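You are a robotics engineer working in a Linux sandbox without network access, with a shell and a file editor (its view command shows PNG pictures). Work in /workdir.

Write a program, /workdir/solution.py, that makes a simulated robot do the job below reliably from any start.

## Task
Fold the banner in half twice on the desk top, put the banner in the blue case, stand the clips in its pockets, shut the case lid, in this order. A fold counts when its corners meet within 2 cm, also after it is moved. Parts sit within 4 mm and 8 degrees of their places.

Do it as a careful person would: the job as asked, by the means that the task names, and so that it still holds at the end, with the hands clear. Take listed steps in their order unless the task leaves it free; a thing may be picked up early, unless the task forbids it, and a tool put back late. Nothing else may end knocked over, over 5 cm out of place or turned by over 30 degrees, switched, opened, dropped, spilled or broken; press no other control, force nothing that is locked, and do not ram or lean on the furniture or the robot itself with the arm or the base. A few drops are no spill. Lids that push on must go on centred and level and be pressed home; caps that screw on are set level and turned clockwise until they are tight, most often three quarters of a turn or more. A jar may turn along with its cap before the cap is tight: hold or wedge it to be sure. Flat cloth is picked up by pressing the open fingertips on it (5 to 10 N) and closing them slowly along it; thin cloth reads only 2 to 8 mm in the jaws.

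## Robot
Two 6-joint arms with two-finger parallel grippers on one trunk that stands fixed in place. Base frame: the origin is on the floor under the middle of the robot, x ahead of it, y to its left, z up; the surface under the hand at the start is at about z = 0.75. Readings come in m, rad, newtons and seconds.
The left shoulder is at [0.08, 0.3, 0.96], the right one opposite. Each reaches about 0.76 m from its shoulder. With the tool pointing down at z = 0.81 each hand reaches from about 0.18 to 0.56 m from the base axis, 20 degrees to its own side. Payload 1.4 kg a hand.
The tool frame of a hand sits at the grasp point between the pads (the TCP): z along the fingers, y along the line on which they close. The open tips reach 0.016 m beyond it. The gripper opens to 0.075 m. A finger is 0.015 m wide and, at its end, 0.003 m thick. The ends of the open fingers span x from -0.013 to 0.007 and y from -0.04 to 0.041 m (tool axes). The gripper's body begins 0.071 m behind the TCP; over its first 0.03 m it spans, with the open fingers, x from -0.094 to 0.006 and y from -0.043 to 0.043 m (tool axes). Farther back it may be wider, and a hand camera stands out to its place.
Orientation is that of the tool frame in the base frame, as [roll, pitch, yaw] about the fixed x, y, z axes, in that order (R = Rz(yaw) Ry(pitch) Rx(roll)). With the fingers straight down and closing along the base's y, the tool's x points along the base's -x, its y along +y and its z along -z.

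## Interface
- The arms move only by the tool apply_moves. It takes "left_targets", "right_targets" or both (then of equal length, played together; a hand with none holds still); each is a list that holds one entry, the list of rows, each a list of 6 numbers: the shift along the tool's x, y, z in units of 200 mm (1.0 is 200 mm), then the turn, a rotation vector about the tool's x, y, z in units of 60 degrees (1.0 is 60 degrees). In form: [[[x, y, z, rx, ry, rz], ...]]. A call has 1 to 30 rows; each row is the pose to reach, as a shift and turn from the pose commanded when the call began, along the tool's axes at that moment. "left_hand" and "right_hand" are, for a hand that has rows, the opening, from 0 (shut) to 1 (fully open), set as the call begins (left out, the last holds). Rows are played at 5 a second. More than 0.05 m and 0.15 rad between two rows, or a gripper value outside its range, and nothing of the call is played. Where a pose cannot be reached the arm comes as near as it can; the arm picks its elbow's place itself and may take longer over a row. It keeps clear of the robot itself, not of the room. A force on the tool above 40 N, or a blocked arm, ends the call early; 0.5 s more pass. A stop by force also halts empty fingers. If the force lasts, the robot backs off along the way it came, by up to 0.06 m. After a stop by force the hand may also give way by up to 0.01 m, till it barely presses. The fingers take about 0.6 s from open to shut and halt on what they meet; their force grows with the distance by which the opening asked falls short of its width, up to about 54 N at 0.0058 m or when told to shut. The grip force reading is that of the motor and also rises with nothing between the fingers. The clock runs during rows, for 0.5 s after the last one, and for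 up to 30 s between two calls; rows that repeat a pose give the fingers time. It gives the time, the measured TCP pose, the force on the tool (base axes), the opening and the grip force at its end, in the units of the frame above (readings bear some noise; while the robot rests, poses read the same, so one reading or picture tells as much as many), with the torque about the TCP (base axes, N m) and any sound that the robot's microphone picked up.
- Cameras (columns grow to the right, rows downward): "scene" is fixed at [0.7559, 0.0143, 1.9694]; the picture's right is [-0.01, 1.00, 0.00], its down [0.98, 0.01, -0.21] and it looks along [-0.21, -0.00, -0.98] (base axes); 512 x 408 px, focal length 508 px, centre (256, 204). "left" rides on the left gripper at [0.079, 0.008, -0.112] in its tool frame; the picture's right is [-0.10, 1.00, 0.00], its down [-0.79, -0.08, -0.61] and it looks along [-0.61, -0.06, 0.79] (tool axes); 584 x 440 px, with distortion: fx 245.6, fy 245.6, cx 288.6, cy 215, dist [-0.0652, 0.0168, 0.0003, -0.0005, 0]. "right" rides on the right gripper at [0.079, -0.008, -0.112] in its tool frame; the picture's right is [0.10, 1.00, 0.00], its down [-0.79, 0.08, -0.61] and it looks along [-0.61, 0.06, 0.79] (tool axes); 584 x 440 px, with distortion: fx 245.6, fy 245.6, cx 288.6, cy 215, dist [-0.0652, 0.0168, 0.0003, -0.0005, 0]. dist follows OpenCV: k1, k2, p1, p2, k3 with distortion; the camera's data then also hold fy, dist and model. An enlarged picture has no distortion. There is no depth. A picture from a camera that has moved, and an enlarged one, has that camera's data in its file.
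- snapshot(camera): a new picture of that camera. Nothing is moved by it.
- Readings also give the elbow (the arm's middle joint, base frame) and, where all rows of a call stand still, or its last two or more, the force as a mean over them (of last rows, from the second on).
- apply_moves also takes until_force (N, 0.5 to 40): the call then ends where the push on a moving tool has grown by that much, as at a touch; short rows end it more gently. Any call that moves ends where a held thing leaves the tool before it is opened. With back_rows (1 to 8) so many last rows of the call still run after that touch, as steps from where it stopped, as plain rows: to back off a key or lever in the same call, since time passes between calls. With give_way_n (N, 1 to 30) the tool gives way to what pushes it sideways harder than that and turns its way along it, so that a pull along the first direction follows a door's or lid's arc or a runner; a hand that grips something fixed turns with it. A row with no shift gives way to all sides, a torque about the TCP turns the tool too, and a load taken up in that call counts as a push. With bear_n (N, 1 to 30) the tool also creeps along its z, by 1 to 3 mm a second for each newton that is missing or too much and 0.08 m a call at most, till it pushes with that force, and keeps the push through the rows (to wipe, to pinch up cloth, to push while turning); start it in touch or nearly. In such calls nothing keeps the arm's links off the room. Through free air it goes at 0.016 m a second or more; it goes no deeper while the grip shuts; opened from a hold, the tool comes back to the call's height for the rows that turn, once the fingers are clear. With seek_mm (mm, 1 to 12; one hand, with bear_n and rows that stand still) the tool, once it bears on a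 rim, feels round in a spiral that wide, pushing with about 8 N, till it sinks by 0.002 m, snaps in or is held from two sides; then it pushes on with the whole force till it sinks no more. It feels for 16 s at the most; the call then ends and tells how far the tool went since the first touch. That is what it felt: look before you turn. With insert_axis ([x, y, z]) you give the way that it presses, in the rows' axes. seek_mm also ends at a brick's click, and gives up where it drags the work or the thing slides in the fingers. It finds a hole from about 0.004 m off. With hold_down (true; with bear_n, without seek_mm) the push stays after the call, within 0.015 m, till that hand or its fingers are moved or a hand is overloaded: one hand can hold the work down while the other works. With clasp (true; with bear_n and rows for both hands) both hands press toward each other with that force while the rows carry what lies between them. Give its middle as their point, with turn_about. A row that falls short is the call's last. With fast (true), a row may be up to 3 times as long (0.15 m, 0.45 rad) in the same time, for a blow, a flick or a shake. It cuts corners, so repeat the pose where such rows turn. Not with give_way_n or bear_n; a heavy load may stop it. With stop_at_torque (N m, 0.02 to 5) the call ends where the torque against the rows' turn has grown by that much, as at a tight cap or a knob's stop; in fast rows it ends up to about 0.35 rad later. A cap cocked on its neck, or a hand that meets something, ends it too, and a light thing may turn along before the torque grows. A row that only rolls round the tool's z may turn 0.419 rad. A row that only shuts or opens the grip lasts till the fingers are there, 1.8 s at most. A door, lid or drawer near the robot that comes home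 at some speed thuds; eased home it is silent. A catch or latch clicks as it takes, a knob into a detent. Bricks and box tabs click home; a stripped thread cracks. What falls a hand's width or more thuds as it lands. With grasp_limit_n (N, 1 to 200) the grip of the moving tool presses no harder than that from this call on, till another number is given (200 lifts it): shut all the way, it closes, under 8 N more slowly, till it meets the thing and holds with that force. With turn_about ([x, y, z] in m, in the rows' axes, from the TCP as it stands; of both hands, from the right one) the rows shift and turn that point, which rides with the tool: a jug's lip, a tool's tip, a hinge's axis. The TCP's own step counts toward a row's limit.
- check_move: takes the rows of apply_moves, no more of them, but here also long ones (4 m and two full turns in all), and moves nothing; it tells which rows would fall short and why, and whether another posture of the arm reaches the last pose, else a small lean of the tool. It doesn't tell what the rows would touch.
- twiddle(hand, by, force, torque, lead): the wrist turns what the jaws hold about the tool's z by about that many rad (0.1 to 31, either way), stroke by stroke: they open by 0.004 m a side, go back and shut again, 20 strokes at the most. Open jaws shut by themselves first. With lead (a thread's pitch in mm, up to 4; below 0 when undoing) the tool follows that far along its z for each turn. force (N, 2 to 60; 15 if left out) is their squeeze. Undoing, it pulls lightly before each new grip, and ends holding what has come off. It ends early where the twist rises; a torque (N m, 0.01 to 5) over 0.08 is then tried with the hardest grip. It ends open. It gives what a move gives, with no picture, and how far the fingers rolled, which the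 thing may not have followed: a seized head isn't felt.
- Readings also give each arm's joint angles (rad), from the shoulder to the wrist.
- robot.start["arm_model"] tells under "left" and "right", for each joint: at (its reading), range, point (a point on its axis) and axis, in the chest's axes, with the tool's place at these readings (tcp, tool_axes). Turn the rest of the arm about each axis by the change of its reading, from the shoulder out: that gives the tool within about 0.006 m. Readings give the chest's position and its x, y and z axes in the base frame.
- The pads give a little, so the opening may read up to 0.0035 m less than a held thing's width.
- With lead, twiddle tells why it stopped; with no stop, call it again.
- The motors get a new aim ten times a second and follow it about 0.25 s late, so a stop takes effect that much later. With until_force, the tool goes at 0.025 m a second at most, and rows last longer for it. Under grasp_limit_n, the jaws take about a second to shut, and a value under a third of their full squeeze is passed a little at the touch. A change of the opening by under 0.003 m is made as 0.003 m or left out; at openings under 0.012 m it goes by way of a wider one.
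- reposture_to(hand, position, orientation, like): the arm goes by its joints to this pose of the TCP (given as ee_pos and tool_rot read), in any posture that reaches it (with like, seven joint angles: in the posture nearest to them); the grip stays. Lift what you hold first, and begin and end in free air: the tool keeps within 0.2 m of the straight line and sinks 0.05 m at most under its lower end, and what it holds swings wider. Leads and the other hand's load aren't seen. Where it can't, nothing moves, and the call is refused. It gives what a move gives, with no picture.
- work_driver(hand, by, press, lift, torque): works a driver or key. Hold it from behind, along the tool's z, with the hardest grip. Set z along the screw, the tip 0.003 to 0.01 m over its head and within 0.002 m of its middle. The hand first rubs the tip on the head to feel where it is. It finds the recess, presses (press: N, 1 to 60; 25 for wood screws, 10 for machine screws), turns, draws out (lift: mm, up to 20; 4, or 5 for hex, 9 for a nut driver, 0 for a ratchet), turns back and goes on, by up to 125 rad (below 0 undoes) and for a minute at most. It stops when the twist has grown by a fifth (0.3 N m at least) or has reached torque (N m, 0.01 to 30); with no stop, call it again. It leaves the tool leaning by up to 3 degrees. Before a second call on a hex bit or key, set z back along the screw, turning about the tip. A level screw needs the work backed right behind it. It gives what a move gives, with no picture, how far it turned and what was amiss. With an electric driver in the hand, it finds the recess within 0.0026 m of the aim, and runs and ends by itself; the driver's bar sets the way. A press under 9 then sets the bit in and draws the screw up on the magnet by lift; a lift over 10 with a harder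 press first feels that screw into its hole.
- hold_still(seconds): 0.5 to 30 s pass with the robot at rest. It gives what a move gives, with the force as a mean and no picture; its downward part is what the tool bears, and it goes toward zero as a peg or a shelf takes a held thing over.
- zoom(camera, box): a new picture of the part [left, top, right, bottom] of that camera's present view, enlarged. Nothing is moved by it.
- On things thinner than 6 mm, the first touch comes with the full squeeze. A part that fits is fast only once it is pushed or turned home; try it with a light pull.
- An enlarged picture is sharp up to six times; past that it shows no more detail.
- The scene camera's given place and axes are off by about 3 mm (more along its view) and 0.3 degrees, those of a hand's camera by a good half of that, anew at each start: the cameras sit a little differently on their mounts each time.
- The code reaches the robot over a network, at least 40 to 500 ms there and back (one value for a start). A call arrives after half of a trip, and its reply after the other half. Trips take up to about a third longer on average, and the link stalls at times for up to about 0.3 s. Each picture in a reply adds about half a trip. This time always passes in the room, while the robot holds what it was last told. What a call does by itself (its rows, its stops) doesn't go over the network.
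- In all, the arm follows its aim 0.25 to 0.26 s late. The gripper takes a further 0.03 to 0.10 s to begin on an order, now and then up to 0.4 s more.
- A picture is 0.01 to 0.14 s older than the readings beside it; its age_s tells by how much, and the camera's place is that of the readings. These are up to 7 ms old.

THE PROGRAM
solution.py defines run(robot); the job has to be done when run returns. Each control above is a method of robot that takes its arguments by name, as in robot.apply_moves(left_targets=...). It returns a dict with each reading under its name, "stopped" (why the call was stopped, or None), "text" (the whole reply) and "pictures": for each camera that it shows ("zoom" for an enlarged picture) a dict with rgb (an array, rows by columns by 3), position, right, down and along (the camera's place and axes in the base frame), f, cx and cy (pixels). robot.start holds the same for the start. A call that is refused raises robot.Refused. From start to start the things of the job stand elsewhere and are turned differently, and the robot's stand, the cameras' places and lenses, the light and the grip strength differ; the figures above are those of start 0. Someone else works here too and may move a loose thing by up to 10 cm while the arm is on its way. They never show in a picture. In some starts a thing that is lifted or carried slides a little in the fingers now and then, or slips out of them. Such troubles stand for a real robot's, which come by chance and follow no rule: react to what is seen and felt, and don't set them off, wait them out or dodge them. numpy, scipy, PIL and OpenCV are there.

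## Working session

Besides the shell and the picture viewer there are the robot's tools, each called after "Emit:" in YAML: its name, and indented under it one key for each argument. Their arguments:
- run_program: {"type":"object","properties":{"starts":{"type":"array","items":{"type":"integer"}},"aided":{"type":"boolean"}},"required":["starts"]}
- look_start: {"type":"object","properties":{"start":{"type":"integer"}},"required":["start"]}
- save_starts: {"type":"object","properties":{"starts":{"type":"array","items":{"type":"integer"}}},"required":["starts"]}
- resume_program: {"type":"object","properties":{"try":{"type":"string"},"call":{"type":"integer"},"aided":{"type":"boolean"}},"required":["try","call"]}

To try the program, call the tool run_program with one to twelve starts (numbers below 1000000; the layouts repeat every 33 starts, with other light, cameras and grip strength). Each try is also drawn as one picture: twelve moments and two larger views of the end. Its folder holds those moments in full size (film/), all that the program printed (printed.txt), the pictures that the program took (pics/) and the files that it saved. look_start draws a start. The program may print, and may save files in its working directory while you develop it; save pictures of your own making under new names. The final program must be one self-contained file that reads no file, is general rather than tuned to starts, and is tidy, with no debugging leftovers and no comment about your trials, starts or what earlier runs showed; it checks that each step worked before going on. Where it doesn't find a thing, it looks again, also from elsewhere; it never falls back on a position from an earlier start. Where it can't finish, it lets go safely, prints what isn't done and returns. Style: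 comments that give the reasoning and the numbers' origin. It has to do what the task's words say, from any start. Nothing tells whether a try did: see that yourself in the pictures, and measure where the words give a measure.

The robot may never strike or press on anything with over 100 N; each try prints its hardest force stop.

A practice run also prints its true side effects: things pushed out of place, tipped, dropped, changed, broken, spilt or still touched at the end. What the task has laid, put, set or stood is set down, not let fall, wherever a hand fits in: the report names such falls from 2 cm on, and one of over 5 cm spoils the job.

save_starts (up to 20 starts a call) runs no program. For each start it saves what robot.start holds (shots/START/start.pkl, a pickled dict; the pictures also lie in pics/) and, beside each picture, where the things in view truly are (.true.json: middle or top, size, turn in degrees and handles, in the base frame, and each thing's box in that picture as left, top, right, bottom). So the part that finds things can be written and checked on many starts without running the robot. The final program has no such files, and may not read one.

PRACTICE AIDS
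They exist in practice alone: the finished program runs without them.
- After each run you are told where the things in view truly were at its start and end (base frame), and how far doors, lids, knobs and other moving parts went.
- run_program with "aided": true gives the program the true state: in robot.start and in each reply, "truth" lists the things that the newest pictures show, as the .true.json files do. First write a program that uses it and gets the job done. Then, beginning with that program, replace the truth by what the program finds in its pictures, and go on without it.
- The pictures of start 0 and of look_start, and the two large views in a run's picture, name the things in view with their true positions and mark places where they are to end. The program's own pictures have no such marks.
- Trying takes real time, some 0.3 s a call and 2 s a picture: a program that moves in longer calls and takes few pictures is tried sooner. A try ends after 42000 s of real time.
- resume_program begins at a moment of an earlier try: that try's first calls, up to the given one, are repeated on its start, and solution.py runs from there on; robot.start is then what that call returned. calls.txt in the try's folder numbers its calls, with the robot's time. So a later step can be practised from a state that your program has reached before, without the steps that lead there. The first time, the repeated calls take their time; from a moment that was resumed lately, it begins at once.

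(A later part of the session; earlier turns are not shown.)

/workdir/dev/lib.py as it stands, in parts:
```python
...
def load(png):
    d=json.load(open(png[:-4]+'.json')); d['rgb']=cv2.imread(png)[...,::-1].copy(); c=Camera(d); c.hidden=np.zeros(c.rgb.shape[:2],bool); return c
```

```bash
cd /workdir; ls runs | tail -12
```

```text
048_start35
048_start42
048_start43
048_start44
048_start45
048_start46
048_start48
048_start50
048_start53
048_start57
048_start58
048_start62
```

```bash
cd /workdir; sed -n 215,411p src/10_motion.py; cat src/48_crew.py
```

```text
def off_desk(hand, pose):
    """How far the gripper's body and the camera stay above the desk."""
    middles, radii = arm_spheres(hand, pose)
    return float((middles[:, 2] - radii)[radii >= 0.025].min() - DESK_Z)


def yaw_of(axes):
    """The yaw that tool() was given, for a tool that leans by less than a quarter turn."""
    lean = np.cross(axes[:, 2], -UP)
    return bearing(turn(unit(lean) * np.arccos(np.clip(-axes[2, 2], -1, 1))) @ -axes[:, 0])


def upright(hand, point, yaw=None, room=0.15):
    """The pose at a point with the fingers as near to vertical as the reach allows."""
    point, out = np.array(point, float), outward(hand, point)
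    yaw = out if yaw is None else out + np.clip(wrap(yaw - out), -1.8, 1.8)
    poses = [(point, tool(yaw, tilt, out)) for tilt in np.arange(0, 1.6, 0.04)]
    rooms = [min(joint_room(hand, *pose), room) for pose in poses]
    return poses[int(np.argmax(rooms))]


def fingertips(pose):
    return pose[0] + TIP * pose[1][:, 2]


def fingertips_at(hand, point, axes):
    """The pose with the fingertips at a point, its axes turned and swung outward no more than the joints require."""
    out = outward(hand, point)
    twist = wrap(yaw_of(axes) - out)
    axes = yawed(np.clip(twist, -MOST_TWIST, MOST_TWIST) - twist) @ axes
    best, most = None, -np.inf
    for tilt in np.arange(0, 1.6, 0.04):
        leaning = turn(np.append(-across(heading(out)), 0) * tilt) @ axes
        pose = point - TIP * leaning[:, 2], leaning
        room = joint_room(hand, *pose)
        if room > 0.11:
            return pose
        if room > most + 0.01:
            best, most = pose, room
    return best


def both_at(places, axes):
    """Poses for both hands' fingertips at these places, leaning apart as far as the arms need room."""
    pivot = np.append(across(unit((places["left"] - places["right"])[:2])), 0)
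    best, most = None, -np.inf
    for lean in np.arange(0, 0.71, 0.1):
        poses = {hand: fingertips_at(hand, places[hand], turn(pivot * lean * SIDE[hand]) @ axes[hand]) for hand in HANDS}
        room = between_arms(poses)
        if room > ARM_ROOM:
            return poses
        if room > most:
            best, most = poses, room
    return best


class Arms:
    """Moves the hands to true poses in the base frame, making up for the joints' zero errors and friction."""

    def __init__(self, robot):
        self.robot = robot
        self.state = robot.start
        self.zero_error = {hand: np.zeros(6) for hand in HANDS}
        self.shift = {hand: np.zeros(3) for hand in HANDS}
        self.sent, self.aim, self.lead = {}, {}, {}
        self.clicks, self.adrift = 0, set()
        for hand in HANDS:
            self.take_reading_as_aim(hand)

    def reading(self, hand):
        axes = Rotation.from_euler("xyz", self.state[hand + "_tool_rot"]).as_matrix()
        return np.array(self.state[hand + "_ee_pos"]), axes

    def joints(self, hand):
        return joints_for(hand, *self.reading(hand))[0] + self.zero_error[hand]

    def joints_at(self, hand, pose):
        return joints_for(hand, pose[0] - self.shift[hand], pose[1])[0]

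    def pose(self, hand, joints=None):
        point, axes = pose_for(hand, self.joints(hand) if joints is None else joints)
        return point + self.shift[hand], axes

    def gap(self, hand):
        return self.state[hand + "_finger_gap"]

    def set_zero_error(self, hand, zero_error):
        aim = self.joints_at(hand, self.aim[hand]) + zero_error - self.zero_error[hand]
        self.zero_error[hand] = zero_error
        self.shift[hand] = HOME[hand][0] - pose_for(hand, joints_for(hand, *HOME[hand])[0] + zero_error)[0]
        self.aim[hand] = self.pose(hand, aim)

    def take_reading_as_aim(self, hand):
        self.sent[hand], self.aim[hand], self.lead[hand] = self.reading(hand), self.pose(hand), np.zeros(6)

    def regain(self, hand):
        """Rows count from the commanded pose, which is only roughly known after a stop: this sets it anew, in free air."""
        if hand in self.adrift:
            point, axes = self.sent[hand]
            with suppress(self.robot.Refused):
                self.state = self.robot.reposture_to(hand=hand, position=point.tolist(), like=list(self.state[hand + "_joint angles"]),
                                                     orientation=Rotation.from_matrix(axes).as_euler("xyz").tolist())
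                self.adrift.remove(hand)

    def _commands(self, hand, poses):
        """The poses to ask for: each joint's command leads by its drag in the direction in which it moves."""
        commands, before = [], self.joints_at(hand, self.aim[hand])
        for pose in poses:
            joints, lead = self.joints_at(hand, pose), self.lead[hand]
            self.lead[hand] = np.clip(lead + 3 * (joints - before), np.minimum(lead, -JOINT_DRAG), np.maximum(lead, JOINT_DRAG))
            commands.append(pose_for(hand, np.clip(joints + self.lead[hand] - self.zero_error[hand], JOINT_LOW, JOINT_HIGH)))
            before = joints
        return commands

    def _play(self, rows, gaps=None, **options):
        """One call of apply_moves. Returns why it ended early, if it did."""
        commands = {hand: self._commands(hand, poses) for hand, poses in rows.items()}
        for hand, poses in commands.items():
            origin, axes = self.sent[hand]
            options[hand + "_targets"] = [[
                (axes.T @ (p - origin) / 0.2).tolist() + (axes.T @ turn_between(axes, r) / (np.pi / 3)).tolist()
                for p, r in poses]]
            if max(map(stride, [self.sent[hand]] + poses, poses)) > 0.049:
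                options["fast"] = True
        for hand, gap in (gaps or {}).items():
            options[hand + "_hand"] = float(np.clip(gap / FULL_GAP, 0, 1))
        try:
            self.state = self.robot.apply_moves(**options)
        except self.robot.Refused as refusal:
            log('REFUSED', refusal)
            return f"refused: {refusal}"
        self.clicks += "click" in self.state["text"]
        stopped = self.state["stopped"]
        short = re.search(r"out of reach.*?row (\d+)", self.state["text"])
        if short and not stopped:
            stopped = f"fell short in row {short[1]}"
        for hand in HANDS if stopped else ():
            # A stop also makes an idle hand's present place its command.
            self.take_reading_as_aim(hand)
            self.adrift.add(hand)
        for hand in () if stopped else rows:
            self.sent[hand], self.aim[hand] = commands[hand][-1], rows[hand][-1]
        return stopped

    def follow(self, paths, speed=0.2, gaps=None, wait=0, **options):
        """Move the hands in step through their waypoints; speed is in m/s, or a list with one for each leg."""
        legs = len(next(iter(paths.values())))
        rows = {hand: [] for hand in paths}
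        for leg, pace in enumerate(np.broadcast_to(speed, legs)):
            ends = {hand: (path[leg - 1] if leg else self.aim[hand], path[leg]) for hand, path in paths.items()}
            count = max(1, int(np.ceil(max(stride(*pair) for pair in ends.values()) / (ROW_TIME * pace))))
            shares = np.arange(1, count + 1) / count
            if leg == legs - 1 and pace > 0.15:
                shares = np.insert(shares, -1, 1 - 0.25 / count)  # a gentle stop, as the wrist trails
            for hand, pair in ends.items():
                rows[hand] += [within_reach(hand, blend(*pair, share)) for share in shares]
        return self.play(rows, gaps, wait, **options)

    def play(self, rows, gaps=None, wait=0, despite=FALSE_ALARMS, **options):
        """Any number of rows; a hand that has fewer waits for the other. A stop for a reason in despite is passed over once."""
        count = max(map(len, rows.values())) + wait
        steps = {hand: [self.aim[hand]] for hand in rows}
        for index in range(count):
            ends = {hand: (steps[hand][-1], poses[min(index, len(poses) - 1)]) for hand, poses in rows.items()}
            parts = 1 + int(max(stride(*pair) for pair in ends.values()) / LONGEST_ROW)
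            for hand, pair in ends.items():
                steps[hand] += [blend(*pair, part / parts) for part in range(1, parts + 1)]
        for first in range(1, len(next(iter(steps.values()))), 30):
            stopped = self._play({hand: poses[first:first + 30] for hand, poses in steps.items()}, gaps, **options)
            row = re.search(r"in row (\d+)", stopped or "")
            if row and any(reason in stopped for reason in despite):
                rest = {hand: poses[min(first + int(row[1]), len(poses)) - 1:] for hand, poses in steps.items()}
                return self.play(rest, gaps, despite=(), **options)
            if stopped:
                return stopped
        return None

    def go(self, hand, *waypoints, gap=None, **options):
        return self.follow({hand: list(waypoints)}, gaps=None if gap is None else {hand: gap}, **options)

    def grip(self, gaps, **options):
        return self.play({hand: [self.aim[hand]] for hand in gaps}, gaps, **options)

    def settle(self, hands, tolerance=0.001, tries=4):
        """Nudge the joints' commands till the hands, which must be free of contact, rest at their aims."""
        for _ in range(tries):
            off = [hand for hand in hands if stride(self.pose(hand), self.aim[hand]) > tolerance]
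            if not off:
                return
            for hand in off:
                miss = self.joints_at(hand, self.aim[hand]) - self.joints(hand)
                way = np.sign(miss)
                # A joint sticks till its command is a whole drag ahead; what it already has of that counts.
                lead = way * np.maximum(way * (self.lead[hand] + miss), 0.8 * JOINT_DRAG)
                self.lead[hand] = np.where(np.abs(miss) > 0.001, lead, self.lead[hand])
            self.play({hand: [self.aim[hand]] for hand in off})
# ---------------------------------------------------------------------------------------------
# Getting about
# ---------------------------------------------------------------------------------------------

TRAVEL_HEIGHT = 0.14  # of the TCP, clear of the case's walls, the clips and the crumpled banner


def raised(pose, by):
    return pose[0] + UP * by, pose[1]


class Crew:
    """Arms and eyes together: what every step of the job builds on."""

    def __init__(self, arms, eyes):
        self.arms, self.eyes = arms, eyes

    @property
    def case(self):
        return self.eyes.case

    @property
    def edge(self):
        """The desk's near edge, which the case stands a little way behind."""
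        return self.eyes.first_case.place[0] - 0.175

    def route(self, hand, goal, height, pace):
        """Rows to a goal: up, round and down, drawn back toward the robot as far as the open lid requires."""
        start = self.arms.aim[hand]

        def aloft(pose, back):
            point = np.append(pose[0][:2], max(pose[0][2], DESK_Z + height))
            if back == 0:
                return within_reach(hand, (point, pose[1]), ELBOW_BENT)
            out = point[:2] - ARM_ROOT[hand]
            point[:2] -= unit(out) * np.clip(norm(out) - 0.28, 0, back)
            return upright(hand, point, yaw_of(pose[1]))

        def leg(a, b, speed, between=blend):
            count = int(np.ceil(stride(a, b) / (ROW_TIME * min(speed, pace)) - 0.01))
            return [within_reach(hand, between(a, b, step / count)) for step in range(1, count + 1)]

        best, most = None, -np.inf
        enough = min(0.035, *(self.case.clearance(hand, pose, walls=False) - 0.003 for pose in (start, goal)))
        for back in (0, 0.06, 0.12, 0.2, 0.3):
            corners = [start, aloft(start, 0), aloft(start, back), aloft(goal, back), aloft(goal, 0), goal]
            # The arm trails its rows and so cuts corners, which matters most on the way up and down.
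            rows = leg(*corners[0:2], 0.22) + leg(*corners[1:3], 0.3)
            rows += leg(*corners[2:4], 0.42, lambda a, b, share: swung(hand, a, b, share))
            rows += leg(*corners[3:5], 0.3) + leg(*corners[4:6], 0.18) + [within_reach(hand, goal)]
            room = min(self.case.clearance(hand, pose, walls=False) for pose in rows)
            if room > most:
                best, most = rows, room
            if room >= enough:
                break
        if most < 0.015: log('TIGHT ROUTE', hand, round(most, 3), round(enough, 3))
        return best

    def travel(self, goals, gaps=None, height=TRAVEL_HEIGHT, wait=0, pace=0.5):
        rows = {hand: self.route(hand, goal, height, pace) for hand, goal in goals.items()}
        return self.arms.play(self.in_turn(rows) if len(rows) == 2 else rows, gaps, wait)

    def in_turn(self, rows):
        """Both hands' rows, with one hand setting off later if the arms would otherwise meet on the way."""
        def room(rows):
            count = max(map(len, rows.values()))
            return min(between_arms({hand: poses[min(k, len(poses) - 1)] for hand, poses in rows.items()}) for k in range(count))

        orders = [{**rows, hand: [self.arms.aim[hand]] * delay + rows[hand]} for delay in (0, 3, 6, 12, 24) for hand in HANDS]
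        return max(orders, key=lambda order: round(min(room(order), ARM_ROOM + 0.01), 2))

    def park(self, hands=HANDS):
        """Draw the hands back; should that be stopped, they go one by one."""
        for group in [hands] + [[hand] for hand in 2 * tuple(hands)]:
            away = {hand: PARKED[hand] for hand in group if stride(self.arms.aim[hand], PARKED[hand]) > 0.01}
            if away:
                self.travel(away)
        for hand in hands:
            if stride(self.arms.aim[hand], PARKED[hand]) > 0.01:
                raise Trouble(f"the {hand} arm is blocked")
            self.arms.regain(hand)

    def other_views(self):
        """Pictures of the desk from the hands, for what the scene camera doesn't show. They start and end parked."""
        for hand, ys in (("left", (0.55, 0.25)), ("right", (-0.4, -0.1))):
            for y in ys:
                self.arms.go(hand, looking_pose(hand, at([0.25, y], 0.28), at([0.48, y], 0)), speed=0.3, wait=1)
                camera = self.eyes.from_hand(hand)
                self.arms.go(hand, PARKED[hand], speed=0.3)
                yield camera

    def locate_case(self):
        """Find the case: where it was, else anywhere, else with the hands' cameras."""
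        eyes = self.eyes
        if self.case and eyes.check_case(self.case):
            return
        if not (eyes.find_case(eyes.scene()) or any(map(eyes.find_case, self.other_views()))):
            raise Trouble("the open case is not to be seen")
```

```bash
cd /workdir; for s in 62 42 45 57; do echo == $s; grep -nE "pinch l.*askew (8[5-9]|90)|risen|  shut|keel" runs/048_start$s/log.txt | awk '/keel pressed/{f=1} f' | cut -c1-170 | head -16; done
```

```text
== 62
74:[322.4|2325]   keel pressed [[1,211,1],[-2,200,2],[-4,-204,1],[-3,-205,1]] [0.0061, 0.0055]
76:[337.9|2459] pinch l [507,20] ang 180 yaw 1 tilt 0.3 askew 90  press -2,-2,2 shut -5,-11,2 up 2,0,17 gap 0.0021
78:[353.8|2537]   keel ridge [[26,205,1],[21,195,2],[16,-194,1],[16,-196,1]] [0.0399, 0.0405]
80:[367.2|2611]    risen 8 [0,1,0]
81:[380.5|2721]    shut [2,1,1] 0.0021
82:[380.5|2724]   keel right [[22,202,1],[15,187,1],[4,-185,1],[15,-197,1]] [0.0399, 0.0021]
85:[399.4|2880] pinch l [409,214] ang 180 yaw -98 tilt 0.0 askew 90  press -1,0,-1 shut 2,5,-1 up 2,1,25 gap 0.0021
124:[617.1|4604] pinch l [440,222] ang 180 yaw -96 tilt 0.0 askew 90  press -1,-1,-2 shut -7,-3,-2 up -3,0,25 gap 0.0021
134:[657.5|5010] pinch l [409,186] ang 180 yaw -88 tilt 0.0 askew 90  press 1,-0,-2 shut -2,-2,-2 up -2,1,24 gap 0.0141
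146:[699.2|5242] pinch l [511,195] ang 180 yaw -91 tilt 0.0 askew 90  press -0,1,-1 shut 4,4,-2 up -2,2,23 gap 0.0021
153:[728.3|5418]   keel pressed [[-3,207,1],[2,207,1],[1,-209,1],[4,-202,10]] [0.0053, 0.0059]
155:[743.6|5527] pinch l [505,19] ang 180 yaw 0 tilt 0.3 askew 90  press 1,1,2 shut -1,12,2 up -5,-0,17 gap 0.0021
157:[759.3|5584]   keel ridge [[27,201,1],[29,200,1],[20,-195,1],[24,-187,10]] [0.0401, 0.0399]
159:[772.9|5653]    risen 8 [-1,0,0]
160:[779.0|5694]    shut [-1,0,-1] 0.0032
161:[779.0|5697]   keel right [[18,190,1],[20,191,1],[15,-192,1],[19,-184,10]] [0.0401, 0.0032]
== 42
64:[282.1|2035]   keel pressed [[-2,211,1],[-4,203,1],[-4,-206,2],[1,-206,1]] [0.0052, 0.0056]
66:[297.6|2152] pinch l [512,136] ang 180 yaw -0 tilt 0.0 askew 90  press 1,-1,-1 shut -4,1,-1 up -1,-3,18 gap 0.0019
68:[315.1|2238]   keel ridge [[15,200,1],[12,190,2],[28,-187,2],[30,-189,1]] [0.0396, 0.0396]
70:[328.4|2334]    risen 11 [0,1,0]
71:[334.1|2390]    shut [0,2,-1] 0.003
72:[334.1|2394]   keel right [[5,188,1],[-8,161,1],[15,-175,2],[26,-188,1]] [0.0396, 0.003]
74:[348.3|2554]    risen 5 [1,1,1]
75:[355.8|2644]    shut [1,0,4] 0.0019
76:[355.8|2648]   keel left [[6,189,1],[-7,163,1],[15,-173,2],[25,-186,1]] [0.0019, 0.003]
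82:[401.2|3225]    risen 9 [-1,-1,-1]
83:[403.5|3247]    shut [0,0,1] 0.0026
118:[579.0|4718] pinch l [355,330] ang 180 yaw 91 tilt 0.0 askew 90  press -2,-2,-2 shut -2,-6,-2 up 4,-3,28 gap 0.0022
128:[622.1|5144] pinch l [346,332] ang 180 yaw 94 tilt 0.0 askew 90  press -2,-3,-3 shut 3,-6,-2 up 4,-2,28 gap 0.0022
140:[668.0|5440] pinch l [451,309] ang 180 yaw -89 tilt 0.0 askew 90  press 1,-2,-2 shut -1,-5,-2 up -3,-2,25 gap 0.0022
149:[702.1|5693] pinch l [397,345] ang 180 yaw 91 tilt 0.0 askew 90  press 2,1,-2 shut 0,3,-2 up -3,1,27 gap 0.0137
161:[753.0|6025] pinch l [464,348] ang 180 yaw 91 tilt 0.0 askew 90  press 1,-1,-2 shut 2,0,-2 up -1,2,25 gap 0.0022
== 45
97:[426.4|3216]   keel pressed [[1,202,5],[-1,206,1],[1,-209,1],[2,-207,9]] [0.0063, 0.0051]
99:[441.3|3338] pinch l [502,158] ang 180 yaw -1 tilt 0.0 askew 90  press 0,-3,-2 shut -4,-1,-2 up 2,-3,22 gap 0.0023
101:[457.3|3394]   keel ridge [[16,189,5],[15,193,1],[16,-194,1],[17,-192,8]] [0.0403, 0.0401]
103:[472.0|3477]    risen 10 [0,0,-2]
104:[479.3|3535]    shut [1,1,3] 0.0027
105:[479.3|3537]   keel right [[6,178,5],[5,182,1],[16,-193,1],[17,-192,9]] [0.0403, 0.0027]
107:[492.8|3656]    risen 5 [0,0,-1]
108:[497.7|3698]    shut [2,1,2] 0.0021
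109:[497.7|3700]   keel left [[6,177,5],[5,181,1],[16,-193,1],[17,-191,8]] [0.0021, 0.0027]
115:[540.5|4091]    risen 8 [0,-1,-2]
116:[542.6|4114]    shut [0,-2,-2] 0.003
153:[705.6|5494] pinch l [321,395] ang 180 yaw 90 tilt 0.0 askew 90  press 3,2,-3 shut 2,5,-3 up -2,-1,23 gap 0.0021
164:[747.2|5765] pinch l [311,402] ang 180 yaw 91 tilt 0.0 askew 90  press -2,-2,-3 shut -0,-6,-3 up 2,1,24 gap 0.0021
175:[788.7|6061] pinch l [311,397] ang 180 yaw 89 tilt 0.0 askew 90  press 2,2,-3 shut -0,5,-4 up -2,1,24 gap 0.0021
187:[833.0|6376] pinch l [420,400] ang 180 yaw 90 tilt 0.0 askew 90  press -2,1,-3 shut -2,-0,-3 up 2,-1,25 gap 0.0021
194:[864.1|6560]   keel pressed [[-1,-208,1],[0,-203,11],[0,206,4],[0,207,1]] [0.0063, 0.0061]
== 57
178:[831.1|6185]   keel pressed [[-1,206,1],[-3,206,2],[2,-208,8],[2,-208,7]] [0.0059, 0.0059]
180:[846.3|6283] pinch l [472,198] ang 180 yaw -1 tilt 0.0 askew 90  press 2,-1,1 shut -6,-1,1 up 0,-1,23 gap 0.0019
182:[863.8|6357]   keel ridge [[20,196,1],[20,194,2],[39,-202,8],[38,-201,8]] [0.04, 0.04]
184:[878.0|6425]    risen 10 [1,2,2]
185:[883.8|6454]    shut [0,-1,-1] 0.0
186:[883.8|6455]   keel miss [[20,198,1],[20,196,2],[39,-201,9],[39,-201,8]] [0.04, 0.0]
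187:[886.7|6475]    risen 7 [1,-1,1]
188:[892.5|6511]    shut [1,1,-1] 0.0
189:[892.5|6513]   keel miss [[13,193,1],[13,191,2],[43,-209,9],[42,-209,8]] [0.04, 0.0]
190:[897.0|6547]    risen 4 [1,0,1]
191:[904.1|6596]    shut [-1,3,2] 0.0
192:[904.1|6598]   keel miss [[-10,177,1],[-10,175,2],[42,-211,9],[41,-210,8]] [0.04, 0.0]
193:[904.1|6601]   keel right [[-10,177,1],[-10,175,2],[42,-211,9],[41,-210,8]] [0.04, 0.0]
197:[924.6|6739] pinch l [352,379] ang 180 yaw 94 tilt 0.0 askew 90  press -2,-2,-0 shut 5,-5,-1 up 2,0,25 gap 0.003
```

```bash
cd /workdir; ls -d runs/04[0-7]* | tr '\n' ' '; echo; for d in runs/044* runs/045* runs/047*; do echo == $d; ls -la --time-style=full-iso $d | awk '{print $6,substr($7,1,8),$9}' | tail -n +4| grep -v -E "jpg" | head -12; head -3 $d/log.txt | cut -c1-150; head -2 $d/calls.txt | cut -c1-200; done 2>/dev/null | head -80; cat dev/r.sh; ls dev
```

```text
runs/040_start7 runs/041_start7 runs/042_start7 runs/043_start7 runs/044_start7 runs/045_start7 runs/046_start0 runs/046_start1 runs/046_start11 runs/046_start13 runs/046_start16 runs/046_start2 runs/046_start22 runs/046_start24 runs/046_start26 runs/046_start4 runs/046_start5 runs/046_start6 runs/047_start2 
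== runs/044_start7
1970-01-01 00:00:00 calls.txt
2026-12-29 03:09:04 ck_flat_385.pkl
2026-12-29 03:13:29 ck_fold1_406.pkl
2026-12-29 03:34:00 ck_fold2_473.pkl
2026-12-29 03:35:46 film
1970-01-01 00:00:00 film.png
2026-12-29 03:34:52 log.txt
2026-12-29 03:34:52 pics
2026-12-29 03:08:53 printed.txt
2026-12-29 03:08:53 solution.py
[0|1] restored 381 614.2 278.4
[280.5|7] CAP[0]=520
[280.5|11] sheet [300,150] -0.04 w 416 d [256,255,256,256,258] ext [259,416] corners [('4', 91), ('3', 89)] A 0.106
1 2.0 s apply_moves
2 2.2 s snapshot
== runs/045_start7
1970-01-01 00:00:00 calls.txt
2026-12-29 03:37:40 ck_flat_385.pkl
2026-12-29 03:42:10 ck_fold1_406.pkl
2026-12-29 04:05:01 ck_fold2_494.pkl
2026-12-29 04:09:03 ck_fold3_509.pkl
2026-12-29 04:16:08 film
1970-01-01 00:00:00 film.png
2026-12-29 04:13:17 log.txt
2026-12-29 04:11:13 pics
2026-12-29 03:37:31 printed.txt
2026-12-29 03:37:30 solution.py
[0|1] restored 381 614.2 278.4
[280.5|6] CAP[0]=490
[280.5|9] sheet [300,150] -0.04 w 416 d [256,255,256,256,258] ext [259,416] corners [('4', 91), ('3', 89)] A 0.106
1 2.0 s apply_moves
2 2.2 s snapshot
== runs/047_start2
1970-01-01 00:00:00 calls.txt
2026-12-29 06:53:28 film
1970-01-01 00:00:00 film.png
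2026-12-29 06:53:11 log.txt
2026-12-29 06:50:12 pics
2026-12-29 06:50:11 printed.txt
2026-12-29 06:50:11 solution.py
[5.2|20] left hand would fall short: row 23, 24, 25, 26, 27, 28, 29 (row 23: the arm would meet the robot's body; short by 0.004 m and 0.0 rad; no cle
[5.2|28] left 0.335 90 0 0 [(174, -22), (166, -22), (162, -12), (162, -12), (158, -1), (154, 14), None]
[5.2|39] left 0.335 90 0 0.26 [(162, -22), (162, -15), (162, -12), (162, -10), None, None, None]
1 2.1 s apply_moves
2 5.2 s apply_moves
#!/bin/bash
# r.sh eN ckfile... : build with embedded checkpoints
cd /workdir; E=$1; shift; cat src/*.py dev/dbg.py dev/$E.py > solution.py
python3 - "$@" <<'P'
import sys,base64,pickle
with open('solution.py','a') as f:
    for p in sys.argv[1:]:
        b=open(p,'rb').read(); c=pickle.loads(b); print(p,'call',c['n'],'t',c['t'])
        f.write(f"CK[{p!r}]={base64.b64encode(b)!r}\n")
P
python3 -m py_compile solution.py && echo built
am.py
b.sh
base0.py
c1.py
c2.py
c3.py
c4.py
c5.py
c6.py
cm.py
cm2.py
cm3.py
colstat.py
dbg.py
e1.py
e10.py
e11.py
e12.py
e13.py
e14.py
e15.py
e16.py
e17.py
e18.py
e19.py
e2.py
e20.py
e21.py
e22.py
e23.py
e24.py
e25.tpl
e26.py
e27.tpl
e28.py
e3.py
e4.py
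e5.py
e6.py
e7.py
e8.py
e9.py
evar.py
f1.py
feas1.py
feas2.py
heaps.py
hp.py
k1.py
k10.py
k11.py
k12.py
k13.py
k2.py
k3.py
k4.py
k5.py
k6.py
k7.py
k8.py
k9.py
kfit.py
last.sh
lib.py
mock.py
p.sh
pics.sh
plans.py
poseerr.py
pp.py
ps.py
q1.py
q2.py
r.sh
sheet.py
shots.py
t1.py
t10.py
t11.py
t12.py
t2.py
t3.py
t4.py
t5.py
t6.py
t7.py
t8.py
t9.py
tv.py
v.sh
views.py
views.sh
```

```bash
cd /workdir; cat dev/e25.tpl; echo ----; cat dev/e27.tpl; echo ---; cat runs/045_start7/log.txt | cut -c1-200 | head -50; python3 - <<'P'
import pickle,glob
for p in sorted(glob.glob('runs/0[34]*_start7/ck_*.pkl')):
    c=pickle.load(open(p,'rb')); print(p,c['n'],c['t'])
P
grep -nE "^(12[0-9]|1[3-9]0|2[0-9]0) " runs/045_start7/calls.txt | head -30; grep -n "278.4" runs/045_start7/calls.txt
```

```text
def main(robot):
    global CREASE_IN,RIDGE_RISE
    CAP[0]=720
    a,e=begin(robot)
    if CK:
        a.adrift|=set(HANDS)
        for h in HANDS: a.regain(h)
    clips,cloth=ClipHands(a,e),Stower(a,e)
    VARIANT
    flat=cloth.measure() if CK else cloth.spread(clips.clear_lane)
    strip=cloth.fold_once(flat)
    grip=strip and cloth.fold_again(strip)
    if grip: log('STOW RESULT',cloth.stow(grip))
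    cloth.let_go()
----
def main(robot):
    global CREASE_IN,RIDGE_RISE,PACKET_LAYERS,LEFT_OPENING
    CAP[0]=720
    a,e=begin(robot)
    if CK:
        a.adrift|=set(HANDS)
        for h in HANDS: a.regain(h)
    clips,cloth=ClipHands(a,e),Stower(a,e)
    VARIANT
    flat=cloth.measure() if CK else cloth.spread(clips.clear_lane)
    strip=cloth.fold_once(flat)
    packet=strip and (cloth.fold_again(strip) or cloth.measure(-1.4))
    for PACKET_LAYERS in (1,0,2):
        pinch=cloth.packet_pinches(packet.ends(packet.depth)[0])[0]; log('TRIAL',PACKET_LAYERS)
        if cloth.pinch([pinch],gently=True):
            a.go("right", pinch.pose(0.025, 0.035 * packet.ahead, 1), speed=0.08); cloth.tail_length(packet); dbg_spread(cloth,'lifted',packet)
            a.go("right", pinch.pose(0.012, 0.035 * packet.ahead, 1), speed=0.08); cloth.release({'right':packet.ahead},.04)
        cloth.let_go(); packet=cloth.measure(packet.slant); dbg_spread(cloth,'after',packet)
    PACKET_LAYERS=1
    log('STOW RESULT',cloth.stow(packet))
    cloth.let_go()
---
[0|1] restored 381 614.2 278.4
[280.5|6] CAP[0]=490
[280.5|9] sheet [300,150] -0.04 w 416 d [256,255,256,256,258] ext [259,416] corners [('4', 91), ('3', 89)] A 0.106
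[280.5|9] checkpoint flat_385 385
[280.5|12] plan ([('[458,352]', 86, 0), ('[440,-61]', 88, 0)], '[353,138]') 1.5
[297.9|117] pinch l [458,352] ang 180 yaw 86 tilt 0.0 askew 90  press 2,-1,-3 shut -0,-1,-3 up -1,1,26 gap 0.002
[297.9|121] pinch r [440,-61] ang 180 yaw 88 tilt 0.0 askew 90  press 0,3,3 shut 3,1,3 up -1,1,20 gap 0.002
[304.9|192]    still [[1,206,-132],[14,207,-132],[19,-207,-135],[8,-206,-135]] span 380
[310.1|246]    down [[-125,204,-11],[-120,209,-11],[-119,-208,-11],[-121,-206,-11]] span 377
[317.7|279] sheet [354,139] -0.0 w 416 d [146,147,147,147,145] ext [149,419] corners [('5', 90), ('3', 90)] A 0.061
[317.7|279] FOLD1 true 7 True top-bottom l,r ['[5,5,0]', '[-2,2,0]'] [[-1,203,1],[4,208,1],[6,-209,1],[4,-207,1]]
[317.7|279] checkpoint fold1_406 406
[317.7|282] plan 0 [372,139] [(-0.15, -0.45), (np.float64(0.75), 0.15)] ('[407,262]', np.float64(-1.5)) 1.3
[338.1|405] pinch l [508,138] ang 180 yaw -0 tilt 0.0 askew 90  press -1,0,-1 shut -6,0,-2 up -1,-2,21 gap 0.002
[345.9|461]   keel ridge [[15,193,1],[18,199,1],[24,-196,1],[23,-195,1]] [0.0403, 0.0399]
[350.6|474]    hover r [-2,1,0]
[359.0|535]    risen 12 [-1,1,1]
[363.2|563]    shut [3,6,7] 0.0023
[363.2|568]   keel miss [[11,188,1],[13,192,1],[17,-187,1],[17,-188,2]] [0.0403, 0.0023]
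[367.9|597]    risen 10 [0,-1,0]
[372.5|634]    shut [3,2,4] 0.0023
[372.5|638]   keel miss [[7,183,1],[9,186,1],[17,-188,1],[17,-188,1]] [0.0403, 0.0023]
[377.6|681]    risen 8 [0,0,1]
[382.1|724]    shut [1,4,5] 0.0026
[382.1|729]   keel right [[8,183,1],[9,186,1],[17,-188,1],[17,-189,2]] [0.0403, 0.0026]
[387.6|789]    hover l [2,1,-1]
[398.1|931]    risen 4 [0,1,0]
[402.6|1023]    shut [-2,2,3] 0.0026
[402.6|1030]   keel left [[30,185,2],[31,188,1],[19,-187,1],[20,-188,1]] [0.0026, 0.003]
[414.1|1201]    still [[-6,-57,-202],[8,-51,-210],[9,-51,-209],[10,-53,-207]] span 115
[430.5|1467]    down [[-177,-61,-16],[-180,-59,-17],[-176,-60,-18],[-174,-62,-18]] span 113
[442.1|1614]    opened 7 [[7,-56,3],[4,-54,2],[9,-56,1],[11,-57,1]]
[445.2|1650] sheet [418,260] -1.39 w 148 d [212,211,211,211,211] ext [186,152] corners [('1', 91), ('4', 87)] A 0.024
[445.2|1650] FOLD2 true 6 True [[5,-71,3],[2,-70,2],[6,-71,1],[8,-71,1]]
[445.2|1650] checkpoint fold2_494 494
[445.2|1656] case [430,-315] [ -0.3 104.8] 0.93
[448.0|1681]    risen 8 [0,0,1]
[450.7|1713]    shut [0,1,1] 0.0033
[460.8|1840]    inside 7 [[-41,86,7],[-41,91,6],[-39,91,5],[-37,92,5]]
[469.7|1891] sheet [446,-209] -1.37 w 119 d [213,214,214,212,212] ext [219,157] corners [('0', 38), ('3', 90)] A 0.027
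[469.7|1891] STOWED x [-43,146] y [-111,119] [0.0, 0.0, 0.0, 0.0, 0.0] 0.89 [1,0,-1,-2,0,4]
[469.7|1891] FOLD3 true 7 False [[9,-59,7],[4,-58,6],[4,-56,5],[3,-54,5]]
[469.7|1891] checkpoint fold3_509 509
[469.7|1892] case [430,-315] [ -0.3 104.8] 0.93
[482.4|2017] pinch r [465,-320] ang 180 yaw -0 tilt 0.3 askew 90  press -4,-1,7 shut 5,8,7 up -1,-0,23 gap 0.0017
[489.4|2146] TIME UP
runs/030_start7/ck_cal.pkl 18 25.7
runs/031_start7/ck_cal.pkl 18 25.3
runs/031_start7/ck_flat.pkl 381 614.2
runs/031_start7/ck_fold1.pkl 403 649.2
runs/031_start7/ck_fold2.pkl 217 345.1
runs/032_start7/ck_fold1.pkl 406 314.9
runs/032_start7/ck_fold2.pkl 441 380.3
runs/033_start7/ck_fold1.pkl 406 314.6
runs/033_start7/ck_fold2.pkl 443 382.9
runs/033_start7/ck_fold3.pkl 464 411.4
runs/034_start7/ck_fold1.pkl 406 315.6
runs/034_start7/ck_fold2.pkl 449 388.1
runs/035_start7/ck_fold1.pkl 406 316.7
runs/036_start7/ck_fold1.pkl 406 316.5
runs/036_start7/ck_fold2.pkl 448 373.7
runs/037_start7/ck_fold1.pkl 406 316.5
runs/037_start7/ck_fold2.pkl 441 360.8
runs/038_start7/ck_fold1.pkl 406 317.0
runs/038_start7/ck_fold2.pkl 450 389.8
runs/038_start7/ck_fold3.pkl 470 418.9
runs/039_start7/ck_fold1.pkl 406 317.2
runs/039_start7/ck_fold2.pkl 450 391.9
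runs/040_start7/ck_flat_385.pkl 385 280.5
runs/040_start7/ck_fold1_406.pkl 406 318.6
runs/040_start7/ck_fold2_470.pkl 470 413.5
runs/040_start7/ck_fold3_488.pkl 488 443.6
runs/041_start7/ck_flat_385.pkl 385 280.5
runs/041_start7/ck_fold1_406.pkl 406 318.0
runs/041_start7/ck_fold2_472.pkl 472 422.3
runs/042_start7/ck_flat_385.pkl 385 280.5
runs/042_start7/ck_fold1_406.pkl 406 322.1
runs/043_start7/ck_flat_385.pkl 385 280.5
runs/043_start7/ck_fold1_406.pkl 406 318.8
runs/044_start7/ck_flat_385.pkl 385 280.5
runs/044_start7/ck_fold1_406.pkl 406 319.5
runs/044_start7/ck_fold2_473.pkl 473 422.9
runs/045_start7/ck_flat_385.pkl 385 280.5
runs/045_start7/ck_fold1_406.pkl 406 317.7
runs/045_start7/ck_fold2_494.pkl 494 445.2
runs/045_start7/ck_fold3_509.pkl 509 469.7
120:120 188.7 s apply_moves
121:121 190.0 s apply_moves
122:122 191.9 s apply_moves
123:123 193.3 s apply_moves
124:124 195.3 s apply_moves
125:125 196.7 s apply_moves
126:126 198.1 s apply_moves
127:127 198.3 s snapshot
128:128 201.9 s apply_moves
129:129 203.0 s apply_moves
130:130 203.9 s apply_moves
140:140 224.8 s apply_moves
150:150 238.8 s apply_moves
160:160 253.8 s apply_moves
170:170 272.7 s apply_moves
180:180 287.9 s apply_moves
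190:190 302.8 s apply_moves
200:200 318.6 s zoom
210:210 340.8 s apply_moves
220:220 354.0 s apply_moves
230:230 363.4 s snapshot
240:240 372.8 s snapshot
250:250 382.3 s snapshot
260:260 393.1 s apply_moves
270:270 402.8 s snapshot
280:280 432.3 s apply_moves
290:290 447.0 s apply_moves
175:175 278.4 s zoom
278:278 430.5 s apply_moves
```

```bash
cd /workdir; for r in 040 041 042 043 044; do echo == $r; grep -E "FOLD1|keel|pinch l.*yaw -?[0-9] |shut \[|risen" runs/${r}_start7/log.txt | cut -c1-150 | head -12; done; grep -n -A22 "def raise_ridge\|def raise_keel" runs/043_start7/solution.py | head -60
```

```text
== 040
[318.6|295] FOLD1 true 7 True top-bottom l,r ['[5,5,0]', '[-3,2,0]'] [[-1,203,1],[4,208,1],[8,-208,1],[5,-206,1]]
[335.5|397] pinch l [508,137] ang 180 yaw -0 tilt 0.0 askew 90  press -1,1,-1 shut -6,1,-1 up -1,-2,21 gap 0.0017
[343.2|437]   keel ridge [[16,194,1],[18,200,1],[29,-198,1],[27,-195,1]] [0.0396, 0.0403]
[356.4|489]    risen 13 [0,0,0]
[362.4|521]    shut [1,1,0] 0.003
[362.4|524]   keel right [[3,180,1],[4,185,1],[25,-194,1],[23,-192,1]] [0.0396, 0.003]
[378.7|643]    risen 4 [0,1,0]
[382.9|672]    shut [-3,1,-1] 0.0017
[382.9|676]   keel left [[3,180,1],[4,185,1],[25,-194,1],[23,-192,1]] [0.0017, 0.003]
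== 041
[318.0|228] FOLD1 true 6 True top-bottom l,r ['[4,4,0]', '[-4,3,0]'] [[0,205,1],[4,209,1],[8,-208,1],[4,-205,1]]
[335.6|370] pinch l [509,137] ang 180 yaw -0 tilt 0.0 askew 90  press -1,0,-1 shut -6,1,-2 up 0,-2,21 gap 0.0017
[348.5|464]   keel ridge [[16,196,1],[18,201,1],[30,-198,1],[28,-195,1]] [0.0396, 0.0403]
[362.7|531]    risen 13 [0,1,0]
[366.8|558]    shut [0,2,2] 0.0017
[366.8|562]   keel right [[5,179,1],[13,194,1],[30,-200,1],[27,-195,2]] [0.0396, 0.0017]
[382.6|691]    risen 4 [1,1,0]
[387.0|732]    shut [-3,2,-3] 0.002
[387.0|736]   keel left [[5,179,1],[13,194,1],[32,-200,1],[28,-195,2]] [0.002, 0.0017]
== 042
[322.1|309] FOLD1 true 17 True top-bottom l,r ['[-5,2,0]', '[-14,10,0]'] [[0,207,1],[5,205,1],[20,-210,1],[6,-200,1]]
[338.8|420] pinch l [479,160] ang 180 yaw 0 tilt 0.0 askew 90  press 0,0,-1 shut -6,1,-2 up -0,-0,23 gap 0.0017
[351.7|521]   keel ridge [[17,187,1],[18,188,1],[37,-193,1],[25,-183,1]] [0.0396, 0.0403]
[365.1|596]    risen 14 [-2,1,-1]
[370.5|639]    shut [-2,2,0] 0.0116
[370.5|643]   keel right [[-8,184,1],[-6,186,1],[16,-193,1],[4,-183,1]] [0.0396, 0.0116]
== 043
[318.8|286] FOLD1 true 7 True top-bottom l,r ['[6,4,0]', '[-5,3,0]'] [[0,205,1],[6,209,1],[10,-208,1],[5,-204,1]]
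[335.6|404] pinch l [477,166] ang 180 yaw 0 tilt 0.0 askew 90  press -0,0,-1 shut -6,1,-2 up -1,-0,23 gap 0.0017
[348.5|507]   keel ridge [[15,186,1],[18,192,1],[30,-190,1],[27,-186,1]] [0.0396, 0.0403]
[362.7|614]    risen 14 [-2,0,-1]
[367.9|657]    shut [-2,1,0] 0.0119
[367.9|661]   keel right [[-10,180,1],[-8,186,1],[9,-190,1],[5,-184,1]] [0.0396, 0.0119]
[374.9|725]   keel left [[-10,180,1],[-8,186,1],[9,-190,1],[5,-184,1]] [0.0594, 0.0119]
== 044
[319.5|275] FOLD1 true 8 True top-bottom l,r ['[6,5,0]', '[-2,3,0]'] [[-1,204,1],[5,209,1],[7,-208,1],[5,-205,1]]
[335.2|376] pinch l [509,138] ang 180 yaw -0 tilt 0.0 askew 90  press -1,-0,-1 shut -7,0,-2 up -1,-2,20 gap 0.0023
[342.9|420]   keel ridge [[14,194,1],[18,200,1],[25,-195,1],[23,-193,1]] [0.0403, 0.0403]
[356.3|499]    risen 13 [1,1,1]
[362.4|548]    shut [2,2,2] 0.003
[362.4|553]   keel right [[4,181,1],[6,186,1],[23,-193,1],[21,-192,1]] [0.0403, 0.003]
[377.4|724]    risen 4 [1,0,1]
[381.8|788]    shut [2,0,3] 0.0023
[381.8|796]   keel left [[4,181,1],[7,186,1],[23,-193,1],[21,-192,1]] [0.0023, 0.003]
[426.0|1533]    shut [1,0,3] 0.0023
1985:    def raise_ridge(self, pleat):
1986-        """Pinch the pleat and drag it away from the open side. Returns whether it was held all the way.
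1987-
1988-        The strip's halves swing in behind it, and push up a ridge of both layers right across.
1989-        """
1990-        drag = -RIDGE_DRAG * pleat.tip.inward
1991-        raised_it = self.pinch([pleat], flat=True) and not self.arms.go(
1992-            "left", *(pleat.pose(pleat.floor + rise, drag, 1) for rise in (0.02, 0.008)), speed=0.05) and self.holds("left")
1993-        if raised_it:
1994-            self.release({"left": np.zeros(2)}, 0.04)
1995-        self.let_go()
1996-        return raised_it
1997-
1998-    def take_ridge(self, astride):
1999-        """Shut the fingers on the ridge just above the flat cloth: pressing, they would slide the upper layer over the lower."""
2000-        arms, hand = self.arms, astride.hand
2001-        if self.travel({hand: astride.pose(0.035)}, {hand: astride.opening}, 0.11, wait=1):
2002-            return False
2003-        arms.settle([hand], 0.003, 2)
2004-        dbg_hover(self, hand); log('   hover', hand[0], mm(arms.pose(hand)[0] - arms.aim[hand][0]))
2005-        # The desk is felt for, as the hand's height is known to no better than a centimetre.
2006-        for height in np.arange(0.014, -0.03, -0.005):
2007-            if arms.go(hand, astride.pose(height), speed=0.1):
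```

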